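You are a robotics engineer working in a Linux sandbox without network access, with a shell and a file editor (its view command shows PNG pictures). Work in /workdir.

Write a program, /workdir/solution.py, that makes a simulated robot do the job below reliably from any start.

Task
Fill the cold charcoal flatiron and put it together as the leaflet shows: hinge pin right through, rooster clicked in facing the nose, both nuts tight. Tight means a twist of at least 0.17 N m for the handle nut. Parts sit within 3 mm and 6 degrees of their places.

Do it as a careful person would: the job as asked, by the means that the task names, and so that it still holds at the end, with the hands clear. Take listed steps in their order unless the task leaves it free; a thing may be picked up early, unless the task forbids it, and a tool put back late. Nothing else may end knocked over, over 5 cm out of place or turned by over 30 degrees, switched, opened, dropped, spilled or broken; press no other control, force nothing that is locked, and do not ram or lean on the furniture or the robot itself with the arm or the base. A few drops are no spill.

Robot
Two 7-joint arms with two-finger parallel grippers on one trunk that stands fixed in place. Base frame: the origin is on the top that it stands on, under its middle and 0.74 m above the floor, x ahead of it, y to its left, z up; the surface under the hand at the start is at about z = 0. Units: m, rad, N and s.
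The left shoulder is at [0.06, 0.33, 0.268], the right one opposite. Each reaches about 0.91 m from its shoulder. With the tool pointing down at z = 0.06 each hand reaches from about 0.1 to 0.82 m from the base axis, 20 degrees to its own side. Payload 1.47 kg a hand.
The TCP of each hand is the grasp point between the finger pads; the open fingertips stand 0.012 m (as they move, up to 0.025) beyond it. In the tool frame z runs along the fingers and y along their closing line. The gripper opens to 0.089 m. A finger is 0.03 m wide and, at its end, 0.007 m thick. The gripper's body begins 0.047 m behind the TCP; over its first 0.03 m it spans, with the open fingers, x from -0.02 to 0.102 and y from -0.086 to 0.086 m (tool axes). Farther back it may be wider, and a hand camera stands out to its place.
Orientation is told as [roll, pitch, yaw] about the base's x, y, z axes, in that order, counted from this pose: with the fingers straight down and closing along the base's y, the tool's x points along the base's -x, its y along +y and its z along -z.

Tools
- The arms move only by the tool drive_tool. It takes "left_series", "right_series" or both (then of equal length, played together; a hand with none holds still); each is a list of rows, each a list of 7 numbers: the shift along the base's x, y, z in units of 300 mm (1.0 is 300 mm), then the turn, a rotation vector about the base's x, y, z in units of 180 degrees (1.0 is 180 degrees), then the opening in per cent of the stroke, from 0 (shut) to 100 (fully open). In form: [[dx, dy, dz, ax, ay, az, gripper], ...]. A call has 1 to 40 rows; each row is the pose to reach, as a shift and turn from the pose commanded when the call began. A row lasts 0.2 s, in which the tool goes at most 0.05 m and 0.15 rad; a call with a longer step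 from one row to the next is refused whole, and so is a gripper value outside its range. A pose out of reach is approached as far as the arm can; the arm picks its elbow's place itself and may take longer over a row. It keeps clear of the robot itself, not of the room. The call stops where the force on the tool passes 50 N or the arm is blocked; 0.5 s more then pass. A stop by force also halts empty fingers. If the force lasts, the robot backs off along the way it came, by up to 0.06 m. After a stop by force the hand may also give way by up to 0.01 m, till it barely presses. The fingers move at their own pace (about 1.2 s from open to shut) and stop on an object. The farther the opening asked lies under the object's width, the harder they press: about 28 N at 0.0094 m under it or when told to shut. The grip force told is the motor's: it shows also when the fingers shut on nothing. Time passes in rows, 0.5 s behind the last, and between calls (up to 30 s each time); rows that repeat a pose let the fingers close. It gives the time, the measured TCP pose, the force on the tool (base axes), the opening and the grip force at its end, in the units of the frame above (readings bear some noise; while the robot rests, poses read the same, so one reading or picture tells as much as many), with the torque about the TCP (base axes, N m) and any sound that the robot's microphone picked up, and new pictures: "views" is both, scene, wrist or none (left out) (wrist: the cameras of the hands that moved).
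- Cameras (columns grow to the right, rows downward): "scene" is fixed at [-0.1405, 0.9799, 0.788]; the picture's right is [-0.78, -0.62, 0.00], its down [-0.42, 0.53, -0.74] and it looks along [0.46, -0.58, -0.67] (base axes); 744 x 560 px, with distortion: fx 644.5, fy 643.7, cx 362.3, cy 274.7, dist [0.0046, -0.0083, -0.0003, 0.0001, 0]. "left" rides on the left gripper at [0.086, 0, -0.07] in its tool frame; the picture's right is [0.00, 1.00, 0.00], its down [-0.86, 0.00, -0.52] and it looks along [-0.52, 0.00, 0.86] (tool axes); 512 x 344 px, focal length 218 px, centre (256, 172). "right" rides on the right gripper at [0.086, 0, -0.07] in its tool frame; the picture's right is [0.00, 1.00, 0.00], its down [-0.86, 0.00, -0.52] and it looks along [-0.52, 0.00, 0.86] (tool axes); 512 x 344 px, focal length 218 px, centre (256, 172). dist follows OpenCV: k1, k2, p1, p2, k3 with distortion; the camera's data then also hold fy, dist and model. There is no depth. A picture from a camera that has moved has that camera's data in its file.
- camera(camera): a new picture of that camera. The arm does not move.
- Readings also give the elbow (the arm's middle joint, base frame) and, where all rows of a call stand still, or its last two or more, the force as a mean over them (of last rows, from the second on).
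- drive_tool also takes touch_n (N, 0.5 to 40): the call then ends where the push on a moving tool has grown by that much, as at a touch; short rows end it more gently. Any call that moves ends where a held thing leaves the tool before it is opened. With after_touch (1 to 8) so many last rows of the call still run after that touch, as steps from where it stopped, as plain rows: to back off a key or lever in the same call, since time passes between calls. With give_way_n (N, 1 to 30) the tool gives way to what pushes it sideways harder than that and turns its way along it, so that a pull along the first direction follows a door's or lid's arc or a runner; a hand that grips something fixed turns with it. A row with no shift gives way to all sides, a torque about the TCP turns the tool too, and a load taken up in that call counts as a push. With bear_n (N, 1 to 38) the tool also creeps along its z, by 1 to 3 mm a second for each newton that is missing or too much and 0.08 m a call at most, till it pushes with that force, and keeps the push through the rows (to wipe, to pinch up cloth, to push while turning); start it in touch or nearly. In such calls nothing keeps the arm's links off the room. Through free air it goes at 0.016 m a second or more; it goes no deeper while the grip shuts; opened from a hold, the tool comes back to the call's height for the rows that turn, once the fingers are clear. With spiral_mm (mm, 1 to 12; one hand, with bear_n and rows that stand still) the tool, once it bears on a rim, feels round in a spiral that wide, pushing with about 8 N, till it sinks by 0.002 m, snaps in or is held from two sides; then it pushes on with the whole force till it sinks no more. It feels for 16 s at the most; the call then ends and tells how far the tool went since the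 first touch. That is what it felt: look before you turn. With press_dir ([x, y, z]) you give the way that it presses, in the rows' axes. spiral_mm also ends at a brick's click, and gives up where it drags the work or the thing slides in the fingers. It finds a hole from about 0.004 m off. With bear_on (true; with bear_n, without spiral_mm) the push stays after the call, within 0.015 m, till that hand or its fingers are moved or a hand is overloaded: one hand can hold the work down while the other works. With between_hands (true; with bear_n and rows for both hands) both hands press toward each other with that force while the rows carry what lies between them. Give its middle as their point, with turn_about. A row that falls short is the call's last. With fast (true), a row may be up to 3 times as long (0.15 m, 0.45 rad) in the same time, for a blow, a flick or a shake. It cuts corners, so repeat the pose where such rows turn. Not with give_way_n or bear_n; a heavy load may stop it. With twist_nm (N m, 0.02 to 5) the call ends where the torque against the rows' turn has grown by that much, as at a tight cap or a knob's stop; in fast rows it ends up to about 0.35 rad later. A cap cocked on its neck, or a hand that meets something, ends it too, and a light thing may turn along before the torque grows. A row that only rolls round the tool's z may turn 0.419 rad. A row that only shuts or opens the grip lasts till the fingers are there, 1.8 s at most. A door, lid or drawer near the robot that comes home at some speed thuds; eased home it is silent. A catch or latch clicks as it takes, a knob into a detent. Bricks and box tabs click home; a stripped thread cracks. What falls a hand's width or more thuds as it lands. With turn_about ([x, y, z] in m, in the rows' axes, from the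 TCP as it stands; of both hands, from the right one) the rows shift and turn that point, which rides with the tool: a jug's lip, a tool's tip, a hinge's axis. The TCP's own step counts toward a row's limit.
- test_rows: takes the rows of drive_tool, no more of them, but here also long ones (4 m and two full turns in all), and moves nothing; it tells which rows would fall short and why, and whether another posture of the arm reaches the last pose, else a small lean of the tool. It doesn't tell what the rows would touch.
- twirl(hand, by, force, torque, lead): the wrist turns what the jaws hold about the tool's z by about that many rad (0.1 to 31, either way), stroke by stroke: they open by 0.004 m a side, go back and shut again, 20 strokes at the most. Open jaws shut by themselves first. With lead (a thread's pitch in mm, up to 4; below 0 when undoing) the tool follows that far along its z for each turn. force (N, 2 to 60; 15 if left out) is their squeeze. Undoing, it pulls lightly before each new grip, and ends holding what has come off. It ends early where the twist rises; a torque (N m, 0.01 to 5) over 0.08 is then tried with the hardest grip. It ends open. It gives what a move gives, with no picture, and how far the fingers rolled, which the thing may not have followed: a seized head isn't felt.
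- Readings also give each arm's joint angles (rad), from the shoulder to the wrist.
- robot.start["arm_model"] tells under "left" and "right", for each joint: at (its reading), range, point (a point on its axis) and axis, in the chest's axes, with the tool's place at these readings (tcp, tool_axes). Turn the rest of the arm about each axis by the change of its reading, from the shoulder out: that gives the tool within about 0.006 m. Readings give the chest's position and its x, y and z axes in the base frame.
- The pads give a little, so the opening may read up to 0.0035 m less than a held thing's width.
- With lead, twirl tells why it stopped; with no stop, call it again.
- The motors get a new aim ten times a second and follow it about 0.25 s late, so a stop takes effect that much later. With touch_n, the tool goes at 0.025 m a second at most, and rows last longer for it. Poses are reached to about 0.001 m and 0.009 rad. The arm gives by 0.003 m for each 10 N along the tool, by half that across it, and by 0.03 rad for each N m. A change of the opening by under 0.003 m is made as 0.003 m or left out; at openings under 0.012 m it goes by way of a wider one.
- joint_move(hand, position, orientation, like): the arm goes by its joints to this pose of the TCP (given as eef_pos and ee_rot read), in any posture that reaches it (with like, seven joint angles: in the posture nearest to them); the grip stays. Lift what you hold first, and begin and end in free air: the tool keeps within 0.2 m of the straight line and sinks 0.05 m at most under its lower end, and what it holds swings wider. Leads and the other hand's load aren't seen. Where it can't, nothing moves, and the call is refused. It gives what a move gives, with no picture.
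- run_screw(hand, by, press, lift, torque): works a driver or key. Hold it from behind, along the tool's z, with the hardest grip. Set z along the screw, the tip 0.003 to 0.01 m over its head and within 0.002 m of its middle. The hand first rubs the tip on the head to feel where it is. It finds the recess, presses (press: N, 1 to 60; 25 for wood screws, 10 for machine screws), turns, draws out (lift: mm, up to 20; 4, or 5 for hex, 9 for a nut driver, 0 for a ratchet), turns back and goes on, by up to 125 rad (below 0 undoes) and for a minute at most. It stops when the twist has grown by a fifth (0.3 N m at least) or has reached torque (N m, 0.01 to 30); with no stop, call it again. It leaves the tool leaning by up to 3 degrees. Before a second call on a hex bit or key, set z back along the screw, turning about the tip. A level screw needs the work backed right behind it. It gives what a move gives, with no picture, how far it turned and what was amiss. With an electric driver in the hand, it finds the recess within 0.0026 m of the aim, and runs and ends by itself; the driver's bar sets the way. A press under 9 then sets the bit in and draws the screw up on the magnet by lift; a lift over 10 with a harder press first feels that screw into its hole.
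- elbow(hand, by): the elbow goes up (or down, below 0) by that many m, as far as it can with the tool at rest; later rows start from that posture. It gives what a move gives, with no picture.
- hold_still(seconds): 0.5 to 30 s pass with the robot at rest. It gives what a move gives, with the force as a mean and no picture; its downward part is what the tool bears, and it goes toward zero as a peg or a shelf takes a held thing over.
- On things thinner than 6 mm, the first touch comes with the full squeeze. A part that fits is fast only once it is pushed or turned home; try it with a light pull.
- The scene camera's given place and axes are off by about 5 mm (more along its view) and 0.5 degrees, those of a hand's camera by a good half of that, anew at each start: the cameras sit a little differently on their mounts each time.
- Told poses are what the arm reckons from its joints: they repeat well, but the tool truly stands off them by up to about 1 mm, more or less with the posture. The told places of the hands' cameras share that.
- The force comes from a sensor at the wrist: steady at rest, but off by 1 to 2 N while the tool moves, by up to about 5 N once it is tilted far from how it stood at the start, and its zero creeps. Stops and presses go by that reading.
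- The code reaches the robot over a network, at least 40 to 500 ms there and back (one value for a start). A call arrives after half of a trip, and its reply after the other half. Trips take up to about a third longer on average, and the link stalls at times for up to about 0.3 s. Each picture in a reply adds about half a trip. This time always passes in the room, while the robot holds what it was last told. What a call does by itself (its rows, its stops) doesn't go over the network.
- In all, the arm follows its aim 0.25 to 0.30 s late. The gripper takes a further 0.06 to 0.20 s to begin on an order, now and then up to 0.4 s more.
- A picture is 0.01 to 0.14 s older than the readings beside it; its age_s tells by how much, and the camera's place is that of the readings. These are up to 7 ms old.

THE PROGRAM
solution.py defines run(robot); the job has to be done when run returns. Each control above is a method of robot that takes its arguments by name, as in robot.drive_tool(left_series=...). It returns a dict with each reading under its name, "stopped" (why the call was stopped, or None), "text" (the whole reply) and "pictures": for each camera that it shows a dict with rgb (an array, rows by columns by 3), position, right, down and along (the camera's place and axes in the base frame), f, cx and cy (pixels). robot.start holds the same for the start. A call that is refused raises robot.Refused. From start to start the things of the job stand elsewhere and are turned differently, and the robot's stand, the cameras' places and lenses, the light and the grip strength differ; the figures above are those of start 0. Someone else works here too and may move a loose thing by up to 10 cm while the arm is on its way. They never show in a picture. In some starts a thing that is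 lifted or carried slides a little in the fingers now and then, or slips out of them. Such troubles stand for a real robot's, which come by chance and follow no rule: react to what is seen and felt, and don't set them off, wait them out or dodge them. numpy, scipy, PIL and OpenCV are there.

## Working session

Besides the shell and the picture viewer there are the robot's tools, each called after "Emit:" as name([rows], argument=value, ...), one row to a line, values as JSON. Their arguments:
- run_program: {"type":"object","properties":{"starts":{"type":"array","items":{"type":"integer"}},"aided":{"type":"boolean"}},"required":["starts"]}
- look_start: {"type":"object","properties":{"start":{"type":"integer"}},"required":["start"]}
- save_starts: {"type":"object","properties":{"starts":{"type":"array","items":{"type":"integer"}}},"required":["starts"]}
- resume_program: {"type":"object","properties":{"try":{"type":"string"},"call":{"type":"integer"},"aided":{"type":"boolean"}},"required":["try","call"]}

Start 0 reads:
time: 0.0
left_eef_pos: [0.4202, 0.4961, 0.2709]
left_ee_rot: [0.0, 0.002, 0.0]
left_force: [0.0, 0.0, 0.0]
left_ft_torque: [0.0, 0.0, 0.0]
left_grip_width: 0.0889
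left_grip_force: 0.0
left_joint angles: [-0.654, -0.274, 0.201, 2.196, 0.056, 1.216, 2.66]
left_elbow: [0.0421, 0.3039, 0.5642]
right_eef_pos: [0.3904, 0.031, 0.3298]
right_ee_rot: [0.0, 0.0, 0.0]
right_force: [0.0, 0.0, 0.0]
right_ft_torque: [0.0, 0.0, 0.0]
right_grip_width: 0.0889
right_grip_force: 0.0
right_joint angles: [0.754, 0.035, 0.077, 1.709, -0.002, 1.398, -2.311]
right_elbow: [0.103, -0.284, 0.559]
chest position: [-0.0001, -0.0001, 0.2681]
chest axes: [[1.0, 0.0004, 0.0], [-0.0004, 1.0, 0.0], [0.0, 0.0, 1.0]]
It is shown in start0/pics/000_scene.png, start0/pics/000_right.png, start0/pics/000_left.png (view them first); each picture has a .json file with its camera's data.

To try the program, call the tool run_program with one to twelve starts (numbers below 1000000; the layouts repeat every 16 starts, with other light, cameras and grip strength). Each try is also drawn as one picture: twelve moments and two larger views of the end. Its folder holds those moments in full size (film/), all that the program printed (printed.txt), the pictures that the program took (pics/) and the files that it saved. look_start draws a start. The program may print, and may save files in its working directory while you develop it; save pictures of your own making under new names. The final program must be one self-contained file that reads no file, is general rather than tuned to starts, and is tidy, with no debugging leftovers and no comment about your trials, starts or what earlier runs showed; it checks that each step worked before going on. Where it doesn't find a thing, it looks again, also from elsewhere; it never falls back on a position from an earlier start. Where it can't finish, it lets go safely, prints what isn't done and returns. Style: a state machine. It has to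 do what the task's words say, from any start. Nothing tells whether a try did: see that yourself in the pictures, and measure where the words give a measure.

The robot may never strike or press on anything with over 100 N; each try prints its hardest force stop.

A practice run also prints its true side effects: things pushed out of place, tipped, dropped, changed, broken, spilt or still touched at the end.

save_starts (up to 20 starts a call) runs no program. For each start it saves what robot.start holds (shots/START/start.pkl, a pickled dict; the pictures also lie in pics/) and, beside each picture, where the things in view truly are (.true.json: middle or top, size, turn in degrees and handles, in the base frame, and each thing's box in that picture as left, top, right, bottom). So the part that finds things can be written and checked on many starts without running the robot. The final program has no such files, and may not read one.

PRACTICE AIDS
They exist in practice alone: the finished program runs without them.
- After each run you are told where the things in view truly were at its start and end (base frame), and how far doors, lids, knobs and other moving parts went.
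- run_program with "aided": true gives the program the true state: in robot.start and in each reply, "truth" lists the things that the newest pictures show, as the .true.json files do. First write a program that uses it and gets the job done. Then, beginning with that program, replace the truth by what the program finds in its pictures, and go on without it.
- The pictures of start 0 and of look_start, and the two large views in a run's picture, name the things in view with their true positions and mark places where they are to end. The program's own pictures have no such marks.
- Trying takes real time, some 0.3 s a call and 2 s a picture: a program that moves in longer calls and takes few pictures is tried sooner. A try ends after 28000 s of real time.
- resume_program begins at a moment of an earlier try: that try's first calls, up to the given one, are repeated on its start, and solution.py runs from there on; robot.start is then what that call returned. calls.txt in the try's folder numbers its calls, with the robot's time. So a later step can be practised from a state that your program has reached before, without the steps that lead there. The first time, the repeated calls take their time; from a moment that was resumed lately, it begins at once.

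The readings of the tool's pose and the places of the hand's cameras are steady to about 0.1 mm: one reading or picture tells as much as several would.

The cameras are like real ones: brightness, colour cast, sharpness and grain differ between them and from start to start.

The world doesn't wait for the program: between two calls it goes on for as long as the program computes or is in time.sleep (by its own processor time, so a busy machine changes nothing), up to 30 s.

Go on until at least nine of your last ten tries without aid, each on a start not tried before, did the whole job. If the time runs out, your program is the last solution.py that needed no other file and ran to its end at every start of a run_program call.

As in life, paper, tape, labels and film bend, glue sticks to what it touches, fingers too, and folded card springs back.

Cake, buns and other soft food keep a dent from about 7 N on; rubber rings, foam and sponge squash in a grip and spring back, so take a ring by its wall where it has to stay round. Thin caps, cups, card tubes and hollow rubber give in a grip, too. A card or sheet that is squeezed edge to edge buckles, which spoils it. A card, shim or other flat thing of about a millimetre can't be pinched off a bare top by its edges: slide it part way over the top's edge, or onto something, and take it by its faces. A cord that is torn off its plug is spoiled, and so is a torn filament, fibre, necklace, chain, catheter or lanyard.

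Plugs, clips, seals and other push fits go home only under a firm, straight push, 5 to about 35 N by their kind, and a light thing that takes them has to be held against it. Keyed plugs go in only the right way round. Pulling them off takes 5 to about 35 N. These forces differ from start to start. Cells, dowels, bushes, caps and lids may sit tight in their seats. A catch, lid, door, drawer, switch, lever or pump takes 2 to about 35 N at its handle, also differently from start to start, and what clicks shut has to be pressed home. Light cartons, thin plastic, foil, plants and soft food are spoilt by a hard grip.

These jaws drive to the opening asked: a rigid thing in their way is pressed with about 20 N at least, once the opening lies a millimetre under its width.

```bash
cd /workdir; ls -laR . | head -60; cat start0/pics/*.json
```

```text
.:
total 16
drwxr-xr-x  4 agent agent 4096 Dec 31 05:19 .
drwxr-xr-x 22 root  root  4096 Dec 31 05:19 ..
drwxr-xr-x  2 agent agent 4096 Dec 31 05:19 pics
drwxr-xr-x  3 agent agent 4096 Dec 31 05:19 start0

./pics:
total 8
drwxr-xr-x 2 agent agent 4096 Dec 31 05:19 .
drwxr-xr-x 4 agent agent 4096 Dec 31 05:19 ..

./start0:
total 12
drwxr-xr-x 3 agent agent 4096 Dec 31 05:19 .
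drwxr-xr-x 4 agent agent 4096 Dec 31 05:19 ..
drwxr-xr-x 2 agent agent 4096 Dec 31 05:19 pics

./start0/pics:
total 1032
drwxr-xr-x 2 agent agent   4096 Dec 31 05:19 .
drwxr-xr-x 3 agent agent   4096 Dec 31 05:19 ..
-rw-r--r-- 1 agent agent    194 Jan  1  1970 000_left.json
-rw-r--r-- 1 agent agent 225899 Jan  1  1970 000_left.png
-rw-r--r-- 1 agent agent    191 Jan  1  1970 000_right.json
-rw-r--r-- 1 agent agent 247781 Jan  1  1970 000_right.png
-rw-r--r-- 1 agent agent    275 Jan  1  1970 000_scene.json
-rw-r--r-- 1 agent agent 555202 Jan  1  1970 000_scene.png
{"position": [0.3353, 0.4962, 0.3411], "right": [0.0003, 1.0, 0.0014], "down": [0.8566, -0.0009, 0.5159], "along": [0.5159, 0.001, -0.8566], "f": 217.9, "cx": 256.0, "cy": 172.0, "age_s": 0.021}{"position": [0.3049, 0.0303, 0.3998], "right": [0.0, 1.0, 0.0012], "down": [0.8561, -0.0007, 0.5168], "along": [0.5168, 0.001, -0.8561], "f": 217.9, "cx": 256.0, "cy": 172.0, "age_s": 0.034}{"position": [-0.1405, 0.9799, 0.788], "right": [-0.7819, -0.6234, 0.0], "down": [-0.42, 0.5267, -0.739], "along": [0.4607, -0.5778, -0.6737], "f": 644.5, "cx": 362.3, "cy": 274.7, "fy": 643.7, "dist": [0.0046, -0.0083, -0.0003, 0.0001, 0], "model": "radial", "age_s": 0.028}
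```

View /workdir/start0/pics/000_scene.png

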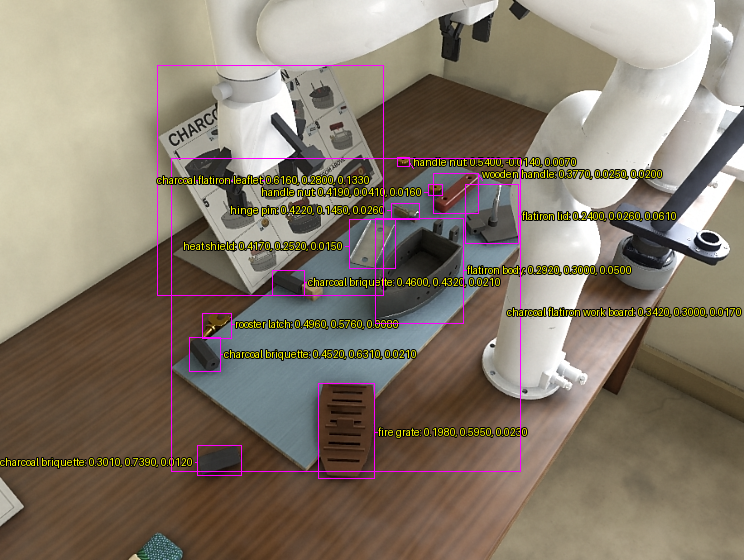

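View /workdir/start0/pics/000_right.png

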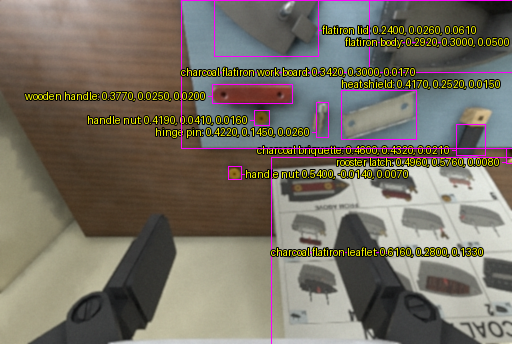

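View /workdir/start0/pics/000_left.png

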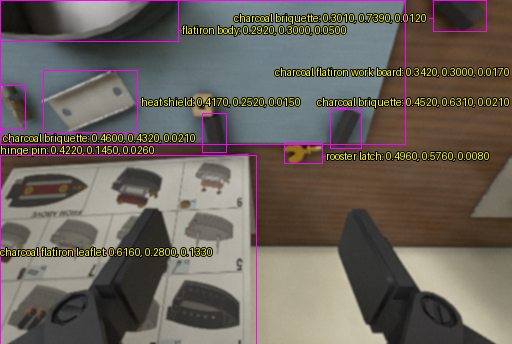

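Emit:
save_starts(starts=[0,1,2,3,4,5,6,7,8,9,10,11,12,13,14,15])

```text
shots/0: start.pkl, pics/000_scene.true.json, pics/000_right.true.json, pics/000_left.true.json
shots/1: start.pkl, pics/000_scene.true.json, pics/000_right.true.json, pics/000_left.true.json
shots/2: start.pkl, pics/000_scene.true.json, pics/000_right.true.json, pics/000_left.true.json
shots/3: start.pkl, pics/000_scene.true.json, pics/000_right.true.json, pics/000_left.true.json
shots/4: start.pkl, pics/000_scene.true.json, pics/000_right.true.json, pics/000_left.true.json
shots/5: start.pkl, pics/000_scene.true.json, pics/000_right.true.json, pics/000_left.true.json
shots/6: start.pkl, pics/000_scene.true.json, pics/000_right.true.json, pics/000_left.true.json
shots/7: start.pkl, pics/000_scene.true.json, pics/000_right.true.json, pics/000_left.true.json
shots/8: start.pkl, pics/000_scene.true.json, pics/000_right.true.json, pics/000_left.true.json
shots/9: start.pkl, pics/000_scene.true.json, pics/000_right.true.json, pics/000_left.true.json
shots/10: start.pkl, pics/000_scene.true.json, pics/000_right.true.json, pics/000_left.true.json
shots/11: start.pkl, pics/000_scene.true.json, pics/000_right.true.json, pics/000_left.true.json
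shots/12: start.pkl, pics/000_scene.true.json, pics/000_right.true.json, pics/000_left.true.json
shots/13: start.pkl, pics/000_scene.true.json, pics/000_right.true.json, pics/000_left.true.json
shots/14: start.pkl, pics/000_scene.true.json, pics/000_right.true.json, pics/000_left.true.json
shots/15: start.pkl, pics/000_scene.true.json, pics/000_right.true.json, pics/000_left.true.json
```

```bash
cd /workdir; ls -R shots/0; cat shots/0/pics/*scene*.true.json; nproc; free -g; python3 -V; pip list 2>/dev/null
```

```text
shots/0:
pics
start.pkl

shots/0/pics:
000_left.json
000_left.png
000_left.true.json
000_right.json
000_right.png
000_right.true.json
000_scene.json
000_scene.png
000_scene.true.json
{"time_s": 0.0, "things": [{"name": "fire grate", "centre": [0.198, 0.595, 0.023], "size": [0.144, 0.08, 0.036], "yaw": -53.0, "tilt": 5, "foot_top_z": [-0.001, 0.048], "box": [318, 383, 374, 478]}, {"name": "charcoal briquette", "centre": [0.301, 0.739, 0.012], "size": [0.028, 0.054, 0.024], "yaw": -30.0, "tilt": 0, "foot_top_z": [0.0, 0.024], "box": [197, 445, 241, 475]}, {"name": "charcoal briquette", "centre": [0.46, 0.432, 0.021], "size": [0.028, 0.054, 0.024], "yaw": -84.0, "tilt": 0, "foot_top_z": [0.009, 0.033], "box": [272, 270, 304, 295]}, {"name": "charcoal briquette", "centre": [0.452, 0.631, 0.021], "size": [0.028, 0.054, 0.024], "yaw": 77.0, "tilt": 0, "foot_top_z": [0.009, 0.033], "box": [189, 337, 220, 371]}, {"name": "flatiron lid", "centre": [0.24, 0.026, 0.061], "size": [0.21, 0.094, 0.103], "yaw": 58.0, "tilt": 0, "foot_top_z": [0.009, 0.112], "box": [465, 184, 518, 243]}, {"name": "hinge pin", "centre": [0.422, 0.145, 0.026], "size": [0.015, 0.015, 0.06], "yaw": -90.0, "tilt": 91, "foot_top_z": [0.018, 0.034], "box": [391, 203, 419, 219]}, {"name": "heat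 shield", "centre": [0.417, 0.252, 0.015], "size": [0.122, 0.05, 0.011], "yaw": 110.0, "tilt": 0, "foot_top_z": [0.009, 0.02], "box": [349, 219, 395, 268]}, {"name": "wooden handle", "centre": [0.377, 0.025, 0.02], "size": [0.132, 0.028, 0.022], "yaw": -90.0, "tilt": 0, "foot_top_z": [0.009, 0.031], "box": [433, 173, 478, 213]}, {"name": "rooster latch", "centre": [0.496, 0.576, 0.008], "size": [0.037, 0.018, 0.06], "yaw": 14.0, "tilt": 98, "foot_top_z": [-0.005, 0.021], "box": [202, 313, 231, 338]}, {"name": "handle nut", "centre": [0.419, 0.041, 0.016], "size": [0.025, 0.025, 0.014], "yaw": 175.0, "tilt": 0, "foot_top_z": [0.009, 0.023], "box": [428, 184, 442, 195]}, {"name": "handle nut", "centre": [0.54, -0.014, 0.007], "size": [0.025, 0.025, 0.014], "yaw": -116.0, "tilt": 0, "foot_top_z": [0.0, 0.014], "box": [397, 157, 409, 166]}, {"name": "flatiron body", "centre": [0.292, 0.3, 0.05], "size": [0.211, 0.094, 0.081], "yaw": -90.0, "tilt": 0, "foot_top_z": [0.009, 0.09], "box": [375, 218, 463, 323]}, {"name": "charcoal flatiron work board", "centre": [0.342, 0.3, 0.017], "size": [0.75, 0.28, 0.033], "yaw": -90.0, "tilt": 0, "foot_top_z": [0.0, 0.033], "box": [171, 158, 520, 471]}, {"name": "charcoal flatiron leaflet", "centre": [0.616, 0.28, 0.133], "size": [0.42, 0.193, 0.265], "yaw": -86.0, "tilt": 0, "foot_top_z": [0.0, 0.265], "box": [157, 65, 383, 295]}]}2
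               total        used        free      shared  buff/cache   available
Mem:               3           0           3           0           0           3
Swap:              0           0           0
Python 3.13.15
```

```bash
cd /workdir; python3 -c "
import pickle,json
s=pickle.load(open('shots/0/start.pkl','rb'))
for k,v in s.items():
    if k=='pictures':
        for c,p in v.items(): print(c,{a:(b if a!='rgb' else b.shape) for a,b in p.items()})
    else: print(k,v)
import numpy,scipy,cv2,PIL
print(numpy.__version__,scipy.__version__,cv2.__version__,PIL.__version__)
for i in range(16):
    s=pickle.load(open(f'shots/{i}/start.pkl','rb'))
    print('---',i,s['left_eef_pos'],s['right_eef_pos'],s['pictures']['scene']['position'], s['chest position'])
    d={}
    for c in ['scene','left','right']:
        for t in json.load(open(f'shots/{i}/pics/000_{c}.true.json'))['things']:
            d[(t['name'],tuple(t['centre']))]=t
    for k in sorted(d):
        t=d[k];print('  ',t['name'],t['centre'],t['size'],t['yaw'],t['tilt'],t['foot_top_z'],[x for x in t if x not in ('name','centre','size','yaw','tilt','foot_top_z','box')])
"; python3 -c "help('modules')" 2>/dev/null | head -100; which gcc g++ cc
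```

```text
stopped None
text time: 0.0
left_eef_pos: [0.4202, 0.4961, 0.2709]
left_ee_rot: [0.0, 0.002, 0.0]
left_force: [0.0, 0.0, 0.0]
left_ft_torque: [0.0, 0.0, 0.0]
left_grip_width: 0.0889
left_grip_force: 0.0
left_joint angles: [-0.654, -0.274, 0.201, 2.196, 0.056, 1.216, 2.66]
left_elbow: [0.0421, 0.3039, 0.5642]
right_eef_pos: [0.3904, 0.031, 0.3298]
right_ee_rot: [0.0, 0.0, 0.0]
right_force: [0.0, 0.0, 0.0]
right_ft_torque: [0.0, 0.0, 0.0]
right_grip_width: 0.0889
right_grip_force: 0.0
right_joint angles: [0.754, 0.035, 0.077, 1.709, -0.002, 1.398, -2.311]
right_elbow: [0.103, -0.284, 0.559]
chest position: [-0.0001, -0.0001, 0.2681]
chest axes: [[1.0, 0.0004, 0.0], [-0.0004, 1.0, 0.0], [0.0, 0.0, 1.0]]
time 0.0
left_eef_pos [0.4202, 0.4961, 0.2709]
left_ee_rot [0.0, 0.002, 0.0]
left_force [0.0, 0.0, 0.0]
left_ft_torque [0.0, 0.0, 0.0]
left_grip_width 0.0889
left_grip_force 0.0
left_joint angles [-0.654, -0.274, 0.201, 2.196, 0.056, 1.216, 2.66]
left_elbow [0.0421, 0.3039, 0.5642]
right_eef_pos [0.3904, 0.031, 0.3298]
right_ee_rot [0.0, 0.0, 0.0]
right_force [0.0, 0.0, 0.0]
right_ft_torque [0.0, 0.0, 0.0]
right_grip_width 0.0889
right_grip_force 0.0
right_joint angles [0.754, 0.035, 0.077, 1.709, -0.002, 1.398, -2.311]
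right_elbow [0.103, -0.284, 0.559]
chest position [-0.0001, -0.0001, 0.2681]
chest axes [[1.0, 0.0004, 0.0], [-0.0004, 1.0, 0.0], [0.0, 0.0, 1.0]]
scene {'position': array([-0.1405,  0.9799,  0.788 ]), 'right': array([-0.7819, -0.6234,  0.    ]), 'down': array([-0.42  ,  0.5267, -0.739 ]), 'along': array([ 0.4607, -0.5778, -0.6737]), 'f': 644.5, 'cx': 362.3, 'cy': 274.7, 'fy': 643.7, 'dist': array([ 0.0046, -0.0083, -0.0003,  0.0001,  0.    ]), 'model': 'radial', 'age_s': 0.028, 'rgb': (560, 744, 3)}
right {'position': array([0.3049, 0.0303, 0.3998]), 'right': array([0.    , 1.    , 0.0012]), 'down': array([ 8.561e-01, -7.000e-04,  5.168e-01]), 'along': array([ 0.5168,  0.001 , -0.8561]), 'f': 217.9, 'cx': 256.0, 'cy': 172.0, 'age_s': 0.034, 'rgb': (344, 512, 3)}
left {'position': array([0.3353, 0.4962, 0.3411]), 'right': array([3.0e-04, 1.0e+00, 1.4e-03]), 'down': array([ 0.8566, -0.0009,  0.5159]), 'along': array([ 0.5159,  0.001 , -0.8566]), 'f': 217.9, 'cx': 256.0, 'cy': 172.0, 'age_s': 0.021, 'rgb': (344, 512, 3)}
arm_model {'left': {'at': [-0.6538, -0.27471, 0.20036, 2.19493, 0.0562, 1.21737, 2.66058], 'range': [[-3.05433, 3.05433], [-2.02458, 2.05949], [-3.05433, 3.05433], [-0.05236, 3.15905], [-3.05433, 3.05433], [-1.65806, 3.10669], [-3.05433, 3.05433]], 'point': [[0.06, 0.33, 0.0], [0.06, 0.33, 0.0], [-0.0031, 0.2817, 0.2821], [0.0426, 0.3035, 0.296], [0.3533, 0.4605, 0.2498], [0.3533, 0.4605, 0.2498], [0.4205, 0.4957, 0.1528]], 'axis': [[0.0, 0.0, -1.0], [-0.6083, 0.7937, 0.0], [0.2153, 0.165, -0.9625], [-0.4441, 0.8944, 0.054], [-0.8316, -0.4338, 0.3468], [-0.4621, 0.8868, 0.0012], [0.0012, -0.0008, 1.0]], 'slides': [False, False, False, False, False, False, False], 'tcp': [0.4204, 0.4958, 0.003], 'tool_axes': [[-1.0, 0.0007, 0.0012], [0.0007, 1.0, 0.0008], [-0.0012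, 0.0008, -1.0]]}, 'right': {'at': [0.75416, 0.03438, 0.07627, 1.70903, -0.00209, 1.39783, -2.31047], 'range': [[-3.05433, 3.05433], [-2.02458, 2.05949], [-3.05433, 3.05433], [-0.05236, 3.15905], [-3.05433, 3.05433], [-1.65806, 3.10669], [-3.05433, 3.05433]], 'point': [[0.06, -0.33, 0.0], [0.06, -0.33, 0.0], [0.0673, -0.3231, 0.2929], [0.1027, -0.2844, 0.2911], [0.3393, -0.0255, 0.3086], [0.3393, -0.0255, 0.3086], [0.3906, 0.0307, 0.2116]], 'axis': [[0.0, 0.0, 1.0], [-0.6847, 0.7288, 0.0], [0.0251, 0.0235, 0.9994], [-0.7382, 0.6745, 0.0026], [0.6642, 0.7276, -0.1717], [-0.7385, 0.6743, 0.0006], [-0.0002, 0.0007, -1.0]], 'slides': [False, False, False, False, False, False, False], 'tcp': [0.3905, 0.0308, 0.0618], 'tool_axes': [[-1.0, 0.0004, 0.0002], [0.0004, 1.0, 0.0007], [-0.0002, 0.0007, -1.0]]}}
2.3.5 1.16.1 4.12.0 12.3.0
--- 0 [0.4202, 0.4961, 0.2709] [0.3904, 0.031, 0.3298] [-0.1405  0.9799  0.788 ] [-0.0001, -0.0001, 0.2681]
   charcoal briquette [0.301, 0.739, 0.012] [0.028, 0.054, 0.024] -30.0 0 [0.0, 0.024] []
   charcoal briquette [0.452, 0.631, 0.021] [0.028, 0.054, 0.024] 77.0 0 [0.009, 0.033] []
   charcoal briquette [0.46, 0.432, 0.021] [0.028, 0.054, 0.024] -84.0 0 [0.009, 0.033] []
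   charcoal flatiron leaflet [0.616, 0.28, 0.133] [0.42, 0.193, 0.265] -86.0 0 [0.0, 0.265] []
   charcoal flatiron work board [0.342, 0.3, 0.017] [0.75, 0.28, 0.033] -90.0 0 [0.0, 0.033] []
   fire grate [0.198, 0.595, 0.023] [0.144, 0.08, 0.036] -53.0 5 [-0.001, 0.048] []
   flatiron body [0.292, 0.3, 0.05] [0.211, 0.094, 0.081] -90.0 0 [0.009, 0.09] []
   flatiron lid [0.24, 0.026, 0.061] [0.21, 0.094, 0.103] 58.0 0 [0.009, 0.112] []
   handle nut [0.419, 0.041, 0.016] [0.025, 0.025, 0.014] 175.0 0 [0.009, 0.023] []
   handle nut [0.54, -0.014, 0.007] [0.025, 0.025, 0.014] -116.0 0 [0.0, 0.014] []
   heat shield [0.417, 0.252, 0.015] [0.122, 0.05, 0.011] 110.0 0 [0.009, 0.02] []
   hinge pin [0.422, 0.145, 0.026] [0.015, 0.015, 0.06] -90.0 91 [0.018, 0.034] []
   rooster latch [0.496, 0.576, 0.008] [0.037, 0.018, 0.06] 14.0 98 [-0.005, 0.021] []
   wooden handle [0.377, 0.025, 0.02] [0.132, 0.028, 0.022] -90.0 0 [0.009, 0.031] []
--- 1 [0.0678, 0.7309, 0.3176] [0.4555, 0.0798, 0.2868] [-0.4604 -0.4419  1.0098] [-0.0001, -0.0001, 0.2681]
   charcoal briquette [0.26, 0.508, 0.021] [0.028, 0.054, 0.024] 0.0 0 [0.009, 0.033] []
   charcoal briquette [0.389, 0.717, 0.012] [0.028, 0.054, 0.024] 87.0 0 [0.0, 0.024] []
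   charcoal briquette [0.424, 0.485, 0.021] [0.028, 0.054, 0.024] 101.0 0 [0.009, 0.033] []
   charcoal flatiron leaflet [0.578, 0.321, 0.133] [0.42, 0.193, 0.265] -89.0 0 [0.0, 0.265] []
   charcoal flatiron work board [0.292, 0.3, 0.017] [0.75, 0.28, 0.033] -90.0 0 [0.0, 0.033] []
   coiled strap [0.01, 0.881, 0.009] [0.041, 0.039, 0.018] 90.0 0 [0.0, 0.018] []
   fire grate [0.125, 0.508, 0.023] [0.144, 0.08, 0.036] 124.0 4 [0.0, 0.046] []
   flatiron lid [0.13, 0.038, 0.058] [0.21, 0.094, 0.103] -99.0 8 [-0.002, 0.118] []
   folded green pouch [0.21, 0.9, 0.009] [0.096, 0.046, 0.018] -86.0 0 [0.0, 0.018] []
   folded orange pouch [0.11, 0.865, 0.009] [0.096, 0.046, 0.018] -96.0 0 [0.0, 0.018] []
   handle nut [0.488, -0.024, 0.007] [0.025, 0.025, 0.014] -156.0 0 [0.0, 0.014] []
   handle nut [0.54, 0.048, 0.007] [0.025, 0.025, 0.014] 58.0 0 [0.0, 0.014] []
   heat shield [0.376, 0.254, 0.015] [0.122, 0.05, 0.011] 139.0 0 [0.009, 0.02] []
   hinge pin [0.372, 0.145, 0.026] [0.015, 0.015, 0.06] -90.0 91 [0.018, 0.034] []
   rooster latch [0.401, 0.392, 0.017] [0.037, 0.018, 0.06] 153.0 98 [0.004, 0.03] []
   wooden handle [0.336, -0.076, 0.02] [0.132, 0.028, 0.022] 96.0 8 [0.0, 0.04] []
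--- 2 [0.401, 0.476, 0.3558] [0.4573, 0.0691, 0.2719] [0.0048 0.888  0.8015] [-0.0, 0.0, 0.2679]
   charcoal briquette [0.208, 0.285, 0.021] [0.028, 0.054, 0.024] -21.0 0 [0.009, 0.033] []
   charcoal briquette [0.31, 0.577, 0.021] [0.028, 0.054, 0.024] -176.0 0 [0.009, 0.033] []
   charcoal briquette [0.389, 0.446, 0.021] [0.028, 0.054, 0.024] -46.0 0 [0.009, 0.033] []
   charcoal flatiron leaflet [0.618, 0.316, 0.133] [0.42, 0.193, 0.265] -93.0 0 [0.0, 0.265] []
   charcoal flatiron work board [0.342, 0.3, 0.017] [0.75, 0.28, 0.033] -90.0 0 [0.0, 0.033] []
   fire grate [0.199, 0.522, 0.023] [0.144, 0.08, 0.036] 36.0 4 [-0.001, 0.046] []
   flatiron body [0.292, 0.299, 0.05] [0.211, 0.094, 0.081] -90.0 0 [0.009, 0.09] []
   flatiron lid [0.218, 0.058, 0.061] [0.21, 0.094, 0.103] 69.0 0 [0.009, 0.112] []
   handle nut [0.465, -0.026, 0.016] [0.025, 0.025, 0.014] -95.0 0 [0.009, 0.023] []
   handle nut [0.516, -0.004, 0.007] [0.025, 0.025, 0.014] -73.0 0 [0.0, 0.014] []
   heat shield [0.423, 0.218, 0.015] [0.122, 0.05, 0.011] 179.0 0 [0.009, 0.02] []
   hinge pin [0.422, 0.145, 0.026] [0.015, 0.015, 0.06] -90.0 91 [0.018, 0.034] []
   rooster latch [0.452, 0.516, 0.017] [0.037, 0.018, 0.06] 151.0 98 [0.004, 0.03] []
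   wooden handle [0.377, 0.025, 0.02] [0.132, 0.028, 0.022] -90.0 0 [0.009, 0.031] []
--- 3 [0.3908, 0.5167, 0.3493] [0.4557, 0.0803, 0.2824] [-0.1591  1.3755  0.8245] [-0.0, 0.0002, 0.2679]
   charcoal briquette [0.385, 0.45, 0.021] [0.028, 0.054, 0.024] 72.0 0 [0.009, 0.033] []
   charcoal briquette [0.415, 0.541, 0.021] [0.028, 0.054, 0.024] 101.0 0 [0.009, 0.033] []
   charcoal briquette [0.42, 0.611, 0.021] [0.028, 0.054, 0.024] 25.0 0 [0.009, 0.033] []
   charcoal flatiron leaflet [0.567, 0.334, 0.133] [0.42, 0.193, 0.265] -91.0 0 [0.0, 0.265] []
   charcoal flatiron work board [0.292, 0.3, 0.017] [0.75, 0.28, 0.033] -90.0 0 [0.0, 0.033] []
   fire grate [0.211, 0.519, 0.027] [0.144, 0.08, 0.036] -48.0 0 [0.009, 0.045] []
   flatiron body [0.242, 0.299, 0.05] [0.211, 0.094, 0.081] -90.0 0 [0.009, 0.09] []
   flatiron lid [0.198, -0.053, 0.061] [0.21, 0.094, 0.103] 28.0 0 [0.009, 0.112] []
   handle nut [0.379, 0.084, 0.016] [0.025, 0.025, 0.014] 35.0 0 [0.009, 0.023] []
   handle nut [0.5, 0.011, 0.007] [0.025, 0.025, 0.014] 108.0 0 [0.0, 0.014] []
   heat shield [0.354, 0.25, 0.015] [0.122, 0.05, 0.011] -74.0 0 [0.009, 0.02] []
   hinge pin [0.372, 0.145, 0.026] [0.015, 0.015, 0.06] -90.0 91 [0.018, 0.034] []
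   rooster latch [0.371, 0.689, 0.01] [0.037, 0.018, 0.06] -55.0 87 [-0.008, 0.027] []
   wooden handle [0.429, -0.091, 0.018] [0.132, 0.028, 0.022] -31.0 9 [-0.001, 0.036] []
--- 4 [0.3459, 0.5001, 0.3425] [0.4625, 0.016, 0.2896] [-0.0816 -0.1839  0.9186] [-0.0, -0.0, 0.2681]
   charcoal briquette [0.286, 0.623, 0.021] [0.028, 0.054, 0.024] 58.0 0 [0.009, 0.033] []
   charcoal briquette [0.374, 0.517, 0.021] [0.028, 0.054, 0.024] 11.0 0 [0.009, 0.033] []
   charcoal briquette [0.469, 0.602, 0.012] [0.028, 0.054, 0.024] -25.0 180 [0.0, 0.024] []
   charcoal flatiron leaflet [0.565, 0.3, 0.133] [0.42, 0.193, 0.265] -90.0 0 [0.0, 0.265] []
   charcoal flatiron work board [0.292, 0.3, 0.017] [0.75, 0.28, 0.033] -90.0 0 [0.0, 0.033] []
   fire grate [0.143, 0.581, 0.023] [0.144, 0.08, 0.036] 23.0 4 [-0.001, 0.046] []
   flatiron body [0.242, 0.299, 0.05] [0.211, 0.094, 0.081] -90.0 0 [0.009, 0.09] []
   flatiron lid [0.196, 0.003, 0.061] [0.21, 0.094, 0.103] 95.0 0 [0.009, 0.112] []
   handle nut [0.423, 0.078, 0.016] [0.025, 0.025, 0.014] 64.0 0 [0.009, 0.023] []
   handle nut [0.523, 0.009, 0.007] [0.025, 0.025, 0.014] -106.0 0 [0.0, 0.014] []
   heat shield [0.372, 0.279, 0.015] [0.122, 0.05, 0.011] 19.0 0 [0.009, 0.02] []
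   hinge pin [0.372, 0.145, 0.026] [0.015, 0.015, 0.06] -90.0 91 [0.018, 0.034] []
   rooster latch [0.165, 0.232, 0.017] [0.037, 0.018, 0.06] 92.0 98 [0.004, 0.03] []
   wooden handle [0.34, 0.006, 0.02] [0.132, 0.028, 0.022] -54.0 0 [0.009, 0.031] []
--- 5 [0.0684, 0.7304, 0.3007] [0.3892, 0.0474, 0.3017] [0.0317 0.2576 1.1449] [0.0, -0.0, 0.268]
   charcoal briquette [0.204, 0.422, 0.021] [0.028, 0.054, 0.024] -143.0 0 [0.009, 0.033] []
   charcoal briquette [0.353, 0.614, 0.021] [0.028, 0.054, 0.024] -18.0 0 [0.009, 0.033] []
   charcoal briquette [0.466, 0.465, 0.021] [0.028, 0.054, 0.024] 85.0 0 [0.009, 0.033] []
   charcoal flatiron work board [0.342, 0.25, 0.017] [0.75, 0.28, 0.033] -90.0 0 [0.0, 0.033] []
   coiled strap [0.06, 0.831, 0.009] [0.041, 0.039, 0.018] 90.0 0 [0.0, 0.018] []
   fire grate [0.23, 0.565, 0.025] [0.144, 0.08, 0.036] 58.0 6 [0.003, 0.048] []
   flatiron body [0.292, 0.25, 0.05] [0.211, 0.094, 0.081] -90.0 0 [0.009, 0.09] []
   flatiron lid [0.198, -0.052, 0.061] [0.21, 0.094, 0.103] 42.0 0 [0.009, 0.112] []
   folded green pouch [0.26, 0.85, 0.009] [0.096, 0.046, 0.018] -86.0 0 [0.0, 0.018] []
   folded orange pouch [0.16, 0.815, 0.009] [0.096, 0.046, 0.018] -96.0 0 [0.0, 0.018] []
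   handle nut [0.428, -0.086, 0.016] [0.025, 0.025, 0.014] -30.0 0 [0.009, 0.023] []
   handle nut [0.556, -0.107, 0.007] [0.025, 0.025, 0.014] 19.0 0 [0.0, 0.014] []
   heat shield [0.441, 0.316, 0.015] [0.122, 0.05, 0.011] 4.0 0 [0.009, 0.02] []
   hinge pin [0.422, 0.095, 0.026] [0.015, 0.015, 0.06] -90.0 91 [0.018, 0.034] []
   rooster latch [0.272, 0.437, 0.017] [0.037, 0.018, 0.06] -10.0 98 [0.004, 0.03] []
   wooden handle [0.441, -0.003, 0.02] [0.132, 0.028, 0.022] -37.0 0 [0.009, 0.031] []
--- 6 [0.0681, 0.7301, 0.2994] [0.3874, 0.0593, 0.3652] [-0.0676 -0.2269  0.9188] [0.0001, -0.0001, 0.2681]
   charcoal briquette [0.252, 0.655, 0.021] [0.028, 0.054, 0.024] -105.0 0 [0.009, 0.033] []
   charcoal briquette [0.381, 0.629, 0.021] [0.028, 0.054, 0.024] 57.0 0 [0.009, 0.033] []
   charcoal briquette [0.415, 0.482, 0.021] [0.028, 0.054, 0.024] -35.0 0 [0.009, 0.033] []
   coiled strap [0.01, 0.881, 0.009] [0.041, 0.039, 0.018] 90.0 0 [0.0, 0.018] []
   fire grate [0.21, 0.502, 0.027] [0.144, 0.08, 0.036] 42.0 0 [0.009, 0.045] []
   flatiron lid [0.218, -0.026, 0.061] [0.21, 0.094, 0.103] -102.0 0 [0.009, 0.112] []
   folded green pouch [0.21, 0.9, 0.009] [0.096, 0.046, 0.018] -86.0 0 [0.0, 0.018] []
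   folded orange pouch [0.11, 0.865, 0.009] [0.096, 0.046, 0.018] -96.0 0 [0.0, 0.018] []
   handle nut [0.402, 0.012, 0.016] [0.025, 0.025, 0.014] -80.0 0 [0.009, 0.023] []
   handle nut [0.415, 0.067, 0.016] [0.025, 0.025, 0.014] -108.0 0 [0.009, 0.023] []
   heat shield [0.409, 0.268, 0.015] [0.122, 0.05, 0.011] 85.0 0 [0.009, 0.02] []
   hinge pin [0.372, 0.145, 0.026] [0.015, 0.015, 0.06] -90.0 91 [0.018, 0.034] []

Please wait a moment while I gather a list of all available modules...

OpenGL              _stat               fcntl               readline
PIL                 _statistics         filecmp             reprlib
__future__          _string             fileinput           resource
__hello__           _strptime           fnmatch             rlcompleter
__phello__          _struct             fractions           robot_link
_abc                _suggestions        fsspec              runpy
_aix_support        _symtable           ftplib              sched
_android_support    _sysconfig          functools           scipy
_apple_support      _sysconfigdata__linux_x86_64-linux-gnu gc                  secrets
_ast                _testbuffer         genericpath         select
_asyncio            _testcapi           getopt              selectors
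_bisect             _testclinic         getpass             shelve
_blake2             _testclinic_limited gettext             shlex
_bz2                _testexternalinspection glfw                shutil
_codecs             _testimportmultiple glob                signal
_codecs_cn          _testinternalcapi   graphlib            site
_codecs_hk          _testlimitedcapi    grp                 smtplib
_codecs_iso2022     _testmultiphase     gzip                socket
_codecs_jp          _testsinglephase    hashlib             socketserver
_codecs_kr          _thread             heapq               sqlite3
_codecs_tw          _threading_local    hmac                sre_compile
_collections        _tokenize           html                sre_constants
_collections_abc    _tracemalloc        http                sre_parse
_colorize           _typing             idlelib             ssl
_compat_pickle      _uuid               imaplib             stat
_compression        _warnings           importlib           statistics
_contextvars        _weakref            importlib_resources string
_csv                _weakrefset         inspect             stringprep
_ctypes             _xxtestfuzz         io                  struct
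_ctypes_test        _zoneinfo           ipaddress           subprocess
_curses             abc                 itertools           symtable
_curses_panel       absl                json                sys
_datetime           antigravity         keyword             sysconfig
_dbm                argparse            linecache           syslog
_decimal            array               locale              tabnanny
_elementtree        ast                 logging             tarfile
_functools          asyncio             lzma                tempfile
_gdbm               atexit              mailbox             termios
_hashlib            base64              marshal             test
_heapq              bdb                 math                textwrap
_imp                binascii            mimetypes           this
_interpchannels     bisect              mmap                threading
_interpqueues       builtins            modulefinder        time
_interpreters       bz2                 mujoco              timeit
_io                 cProfile            multiprocessing     tkinter
_ios_support        calendar            netrc               token
_json               cmath               ntpath              tokenize
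_locale             cmd                 nturl2path          tomllib
_lsprof             code                numbers             trace
_lzma               codecs              numpy               traceback
_markupbase         codeop              opcode              tracemalloc
_md5                collections         operator            tty
_multibytecodec     colorsys            optparse            turtle
_multiprocessing    compileall          os                  turtledemo
_opcode             concurrent          pathlib             types
_opcode_metadata    configparser        pdb                 typing
_operator           contextlib          pickle              typing_extensions
_osx_support        contextvars         pickletools         unicodedata
_pickle             copy                pkgutil             unittest
_posixshmem         copyreg             platform            urllib
_posixsubprocess    csv                 plistlib            uuid
_py_abc             ctypes              poplib              venv
_pydatetime         curses              posix               warnings
_pydecimal          cv2                 posixpath           wave
_pyio               dataclasses         pprint              weakref
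_pylong             datetime            profile             webbrowser
_pyrepl             dbm                 pstats              wsgiref
_queue              decimal             pty                 xml
_random             difflib             pwd                 xmlrpc
_sha1               dis                 py_compile          xxlimited
_sha2               doctest             pyclbr              xxlimited_35
_sha3               email               pydoc               xxsubtype
_signal             encodings           pydoc_data          zipapp
_sitebuiltins       ensurepip           pyexpat             zipfile
_socket             enum                queue               zipimport
_sqlite3            errno               quopri              zipp
_sre                etils               random              zlib
_ssl                faulthandler        re                  zoneinfo

Enter any module name to get more help.  Or, type "modules spam" to search
for modules whose name or summary contain the string "spam".
Traceback (most recent call last):
  File "<string>", line 18, in <module>
    t=d[k];print('  ',t['name'],t['centre'],t['size'],t['yaw'],t['tilt'],t['foot_top_z'],[x for x in t if x not in ('name','centre','size','yaw','tilt','foot_top_z','box')])
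                                            ~^^^^^^^^
KeyError: 'size'
which: no gcc in (/usr/local/sbin:/usr/local/bin:/usr/sbin:/usr/bin:/sbin:/bin)
which: no g++ in (/usr/local/sbin:/usr/local/bin:/usr/sbin:/usr/bin:/sbin:/bin)
which: no cc in (/usr/local/sbin:/usr/local/bin:/usr/sbin:/usr/bin:/sbin:/bin)
```

```bash
cd /workdir; python3 -c "
from PIL import Image
for k in range(2):
  W=Image.new('RGB',(744*2,560*2))
  for i in range(4):
    W.paste(Image.open(f'shots/{k*4+i}/pics/000_scene.png'),((i%2)*744,(i//2)*560))
  W.save(f'/tmp/m{k}.png')
"
```

```text
(no output)
```

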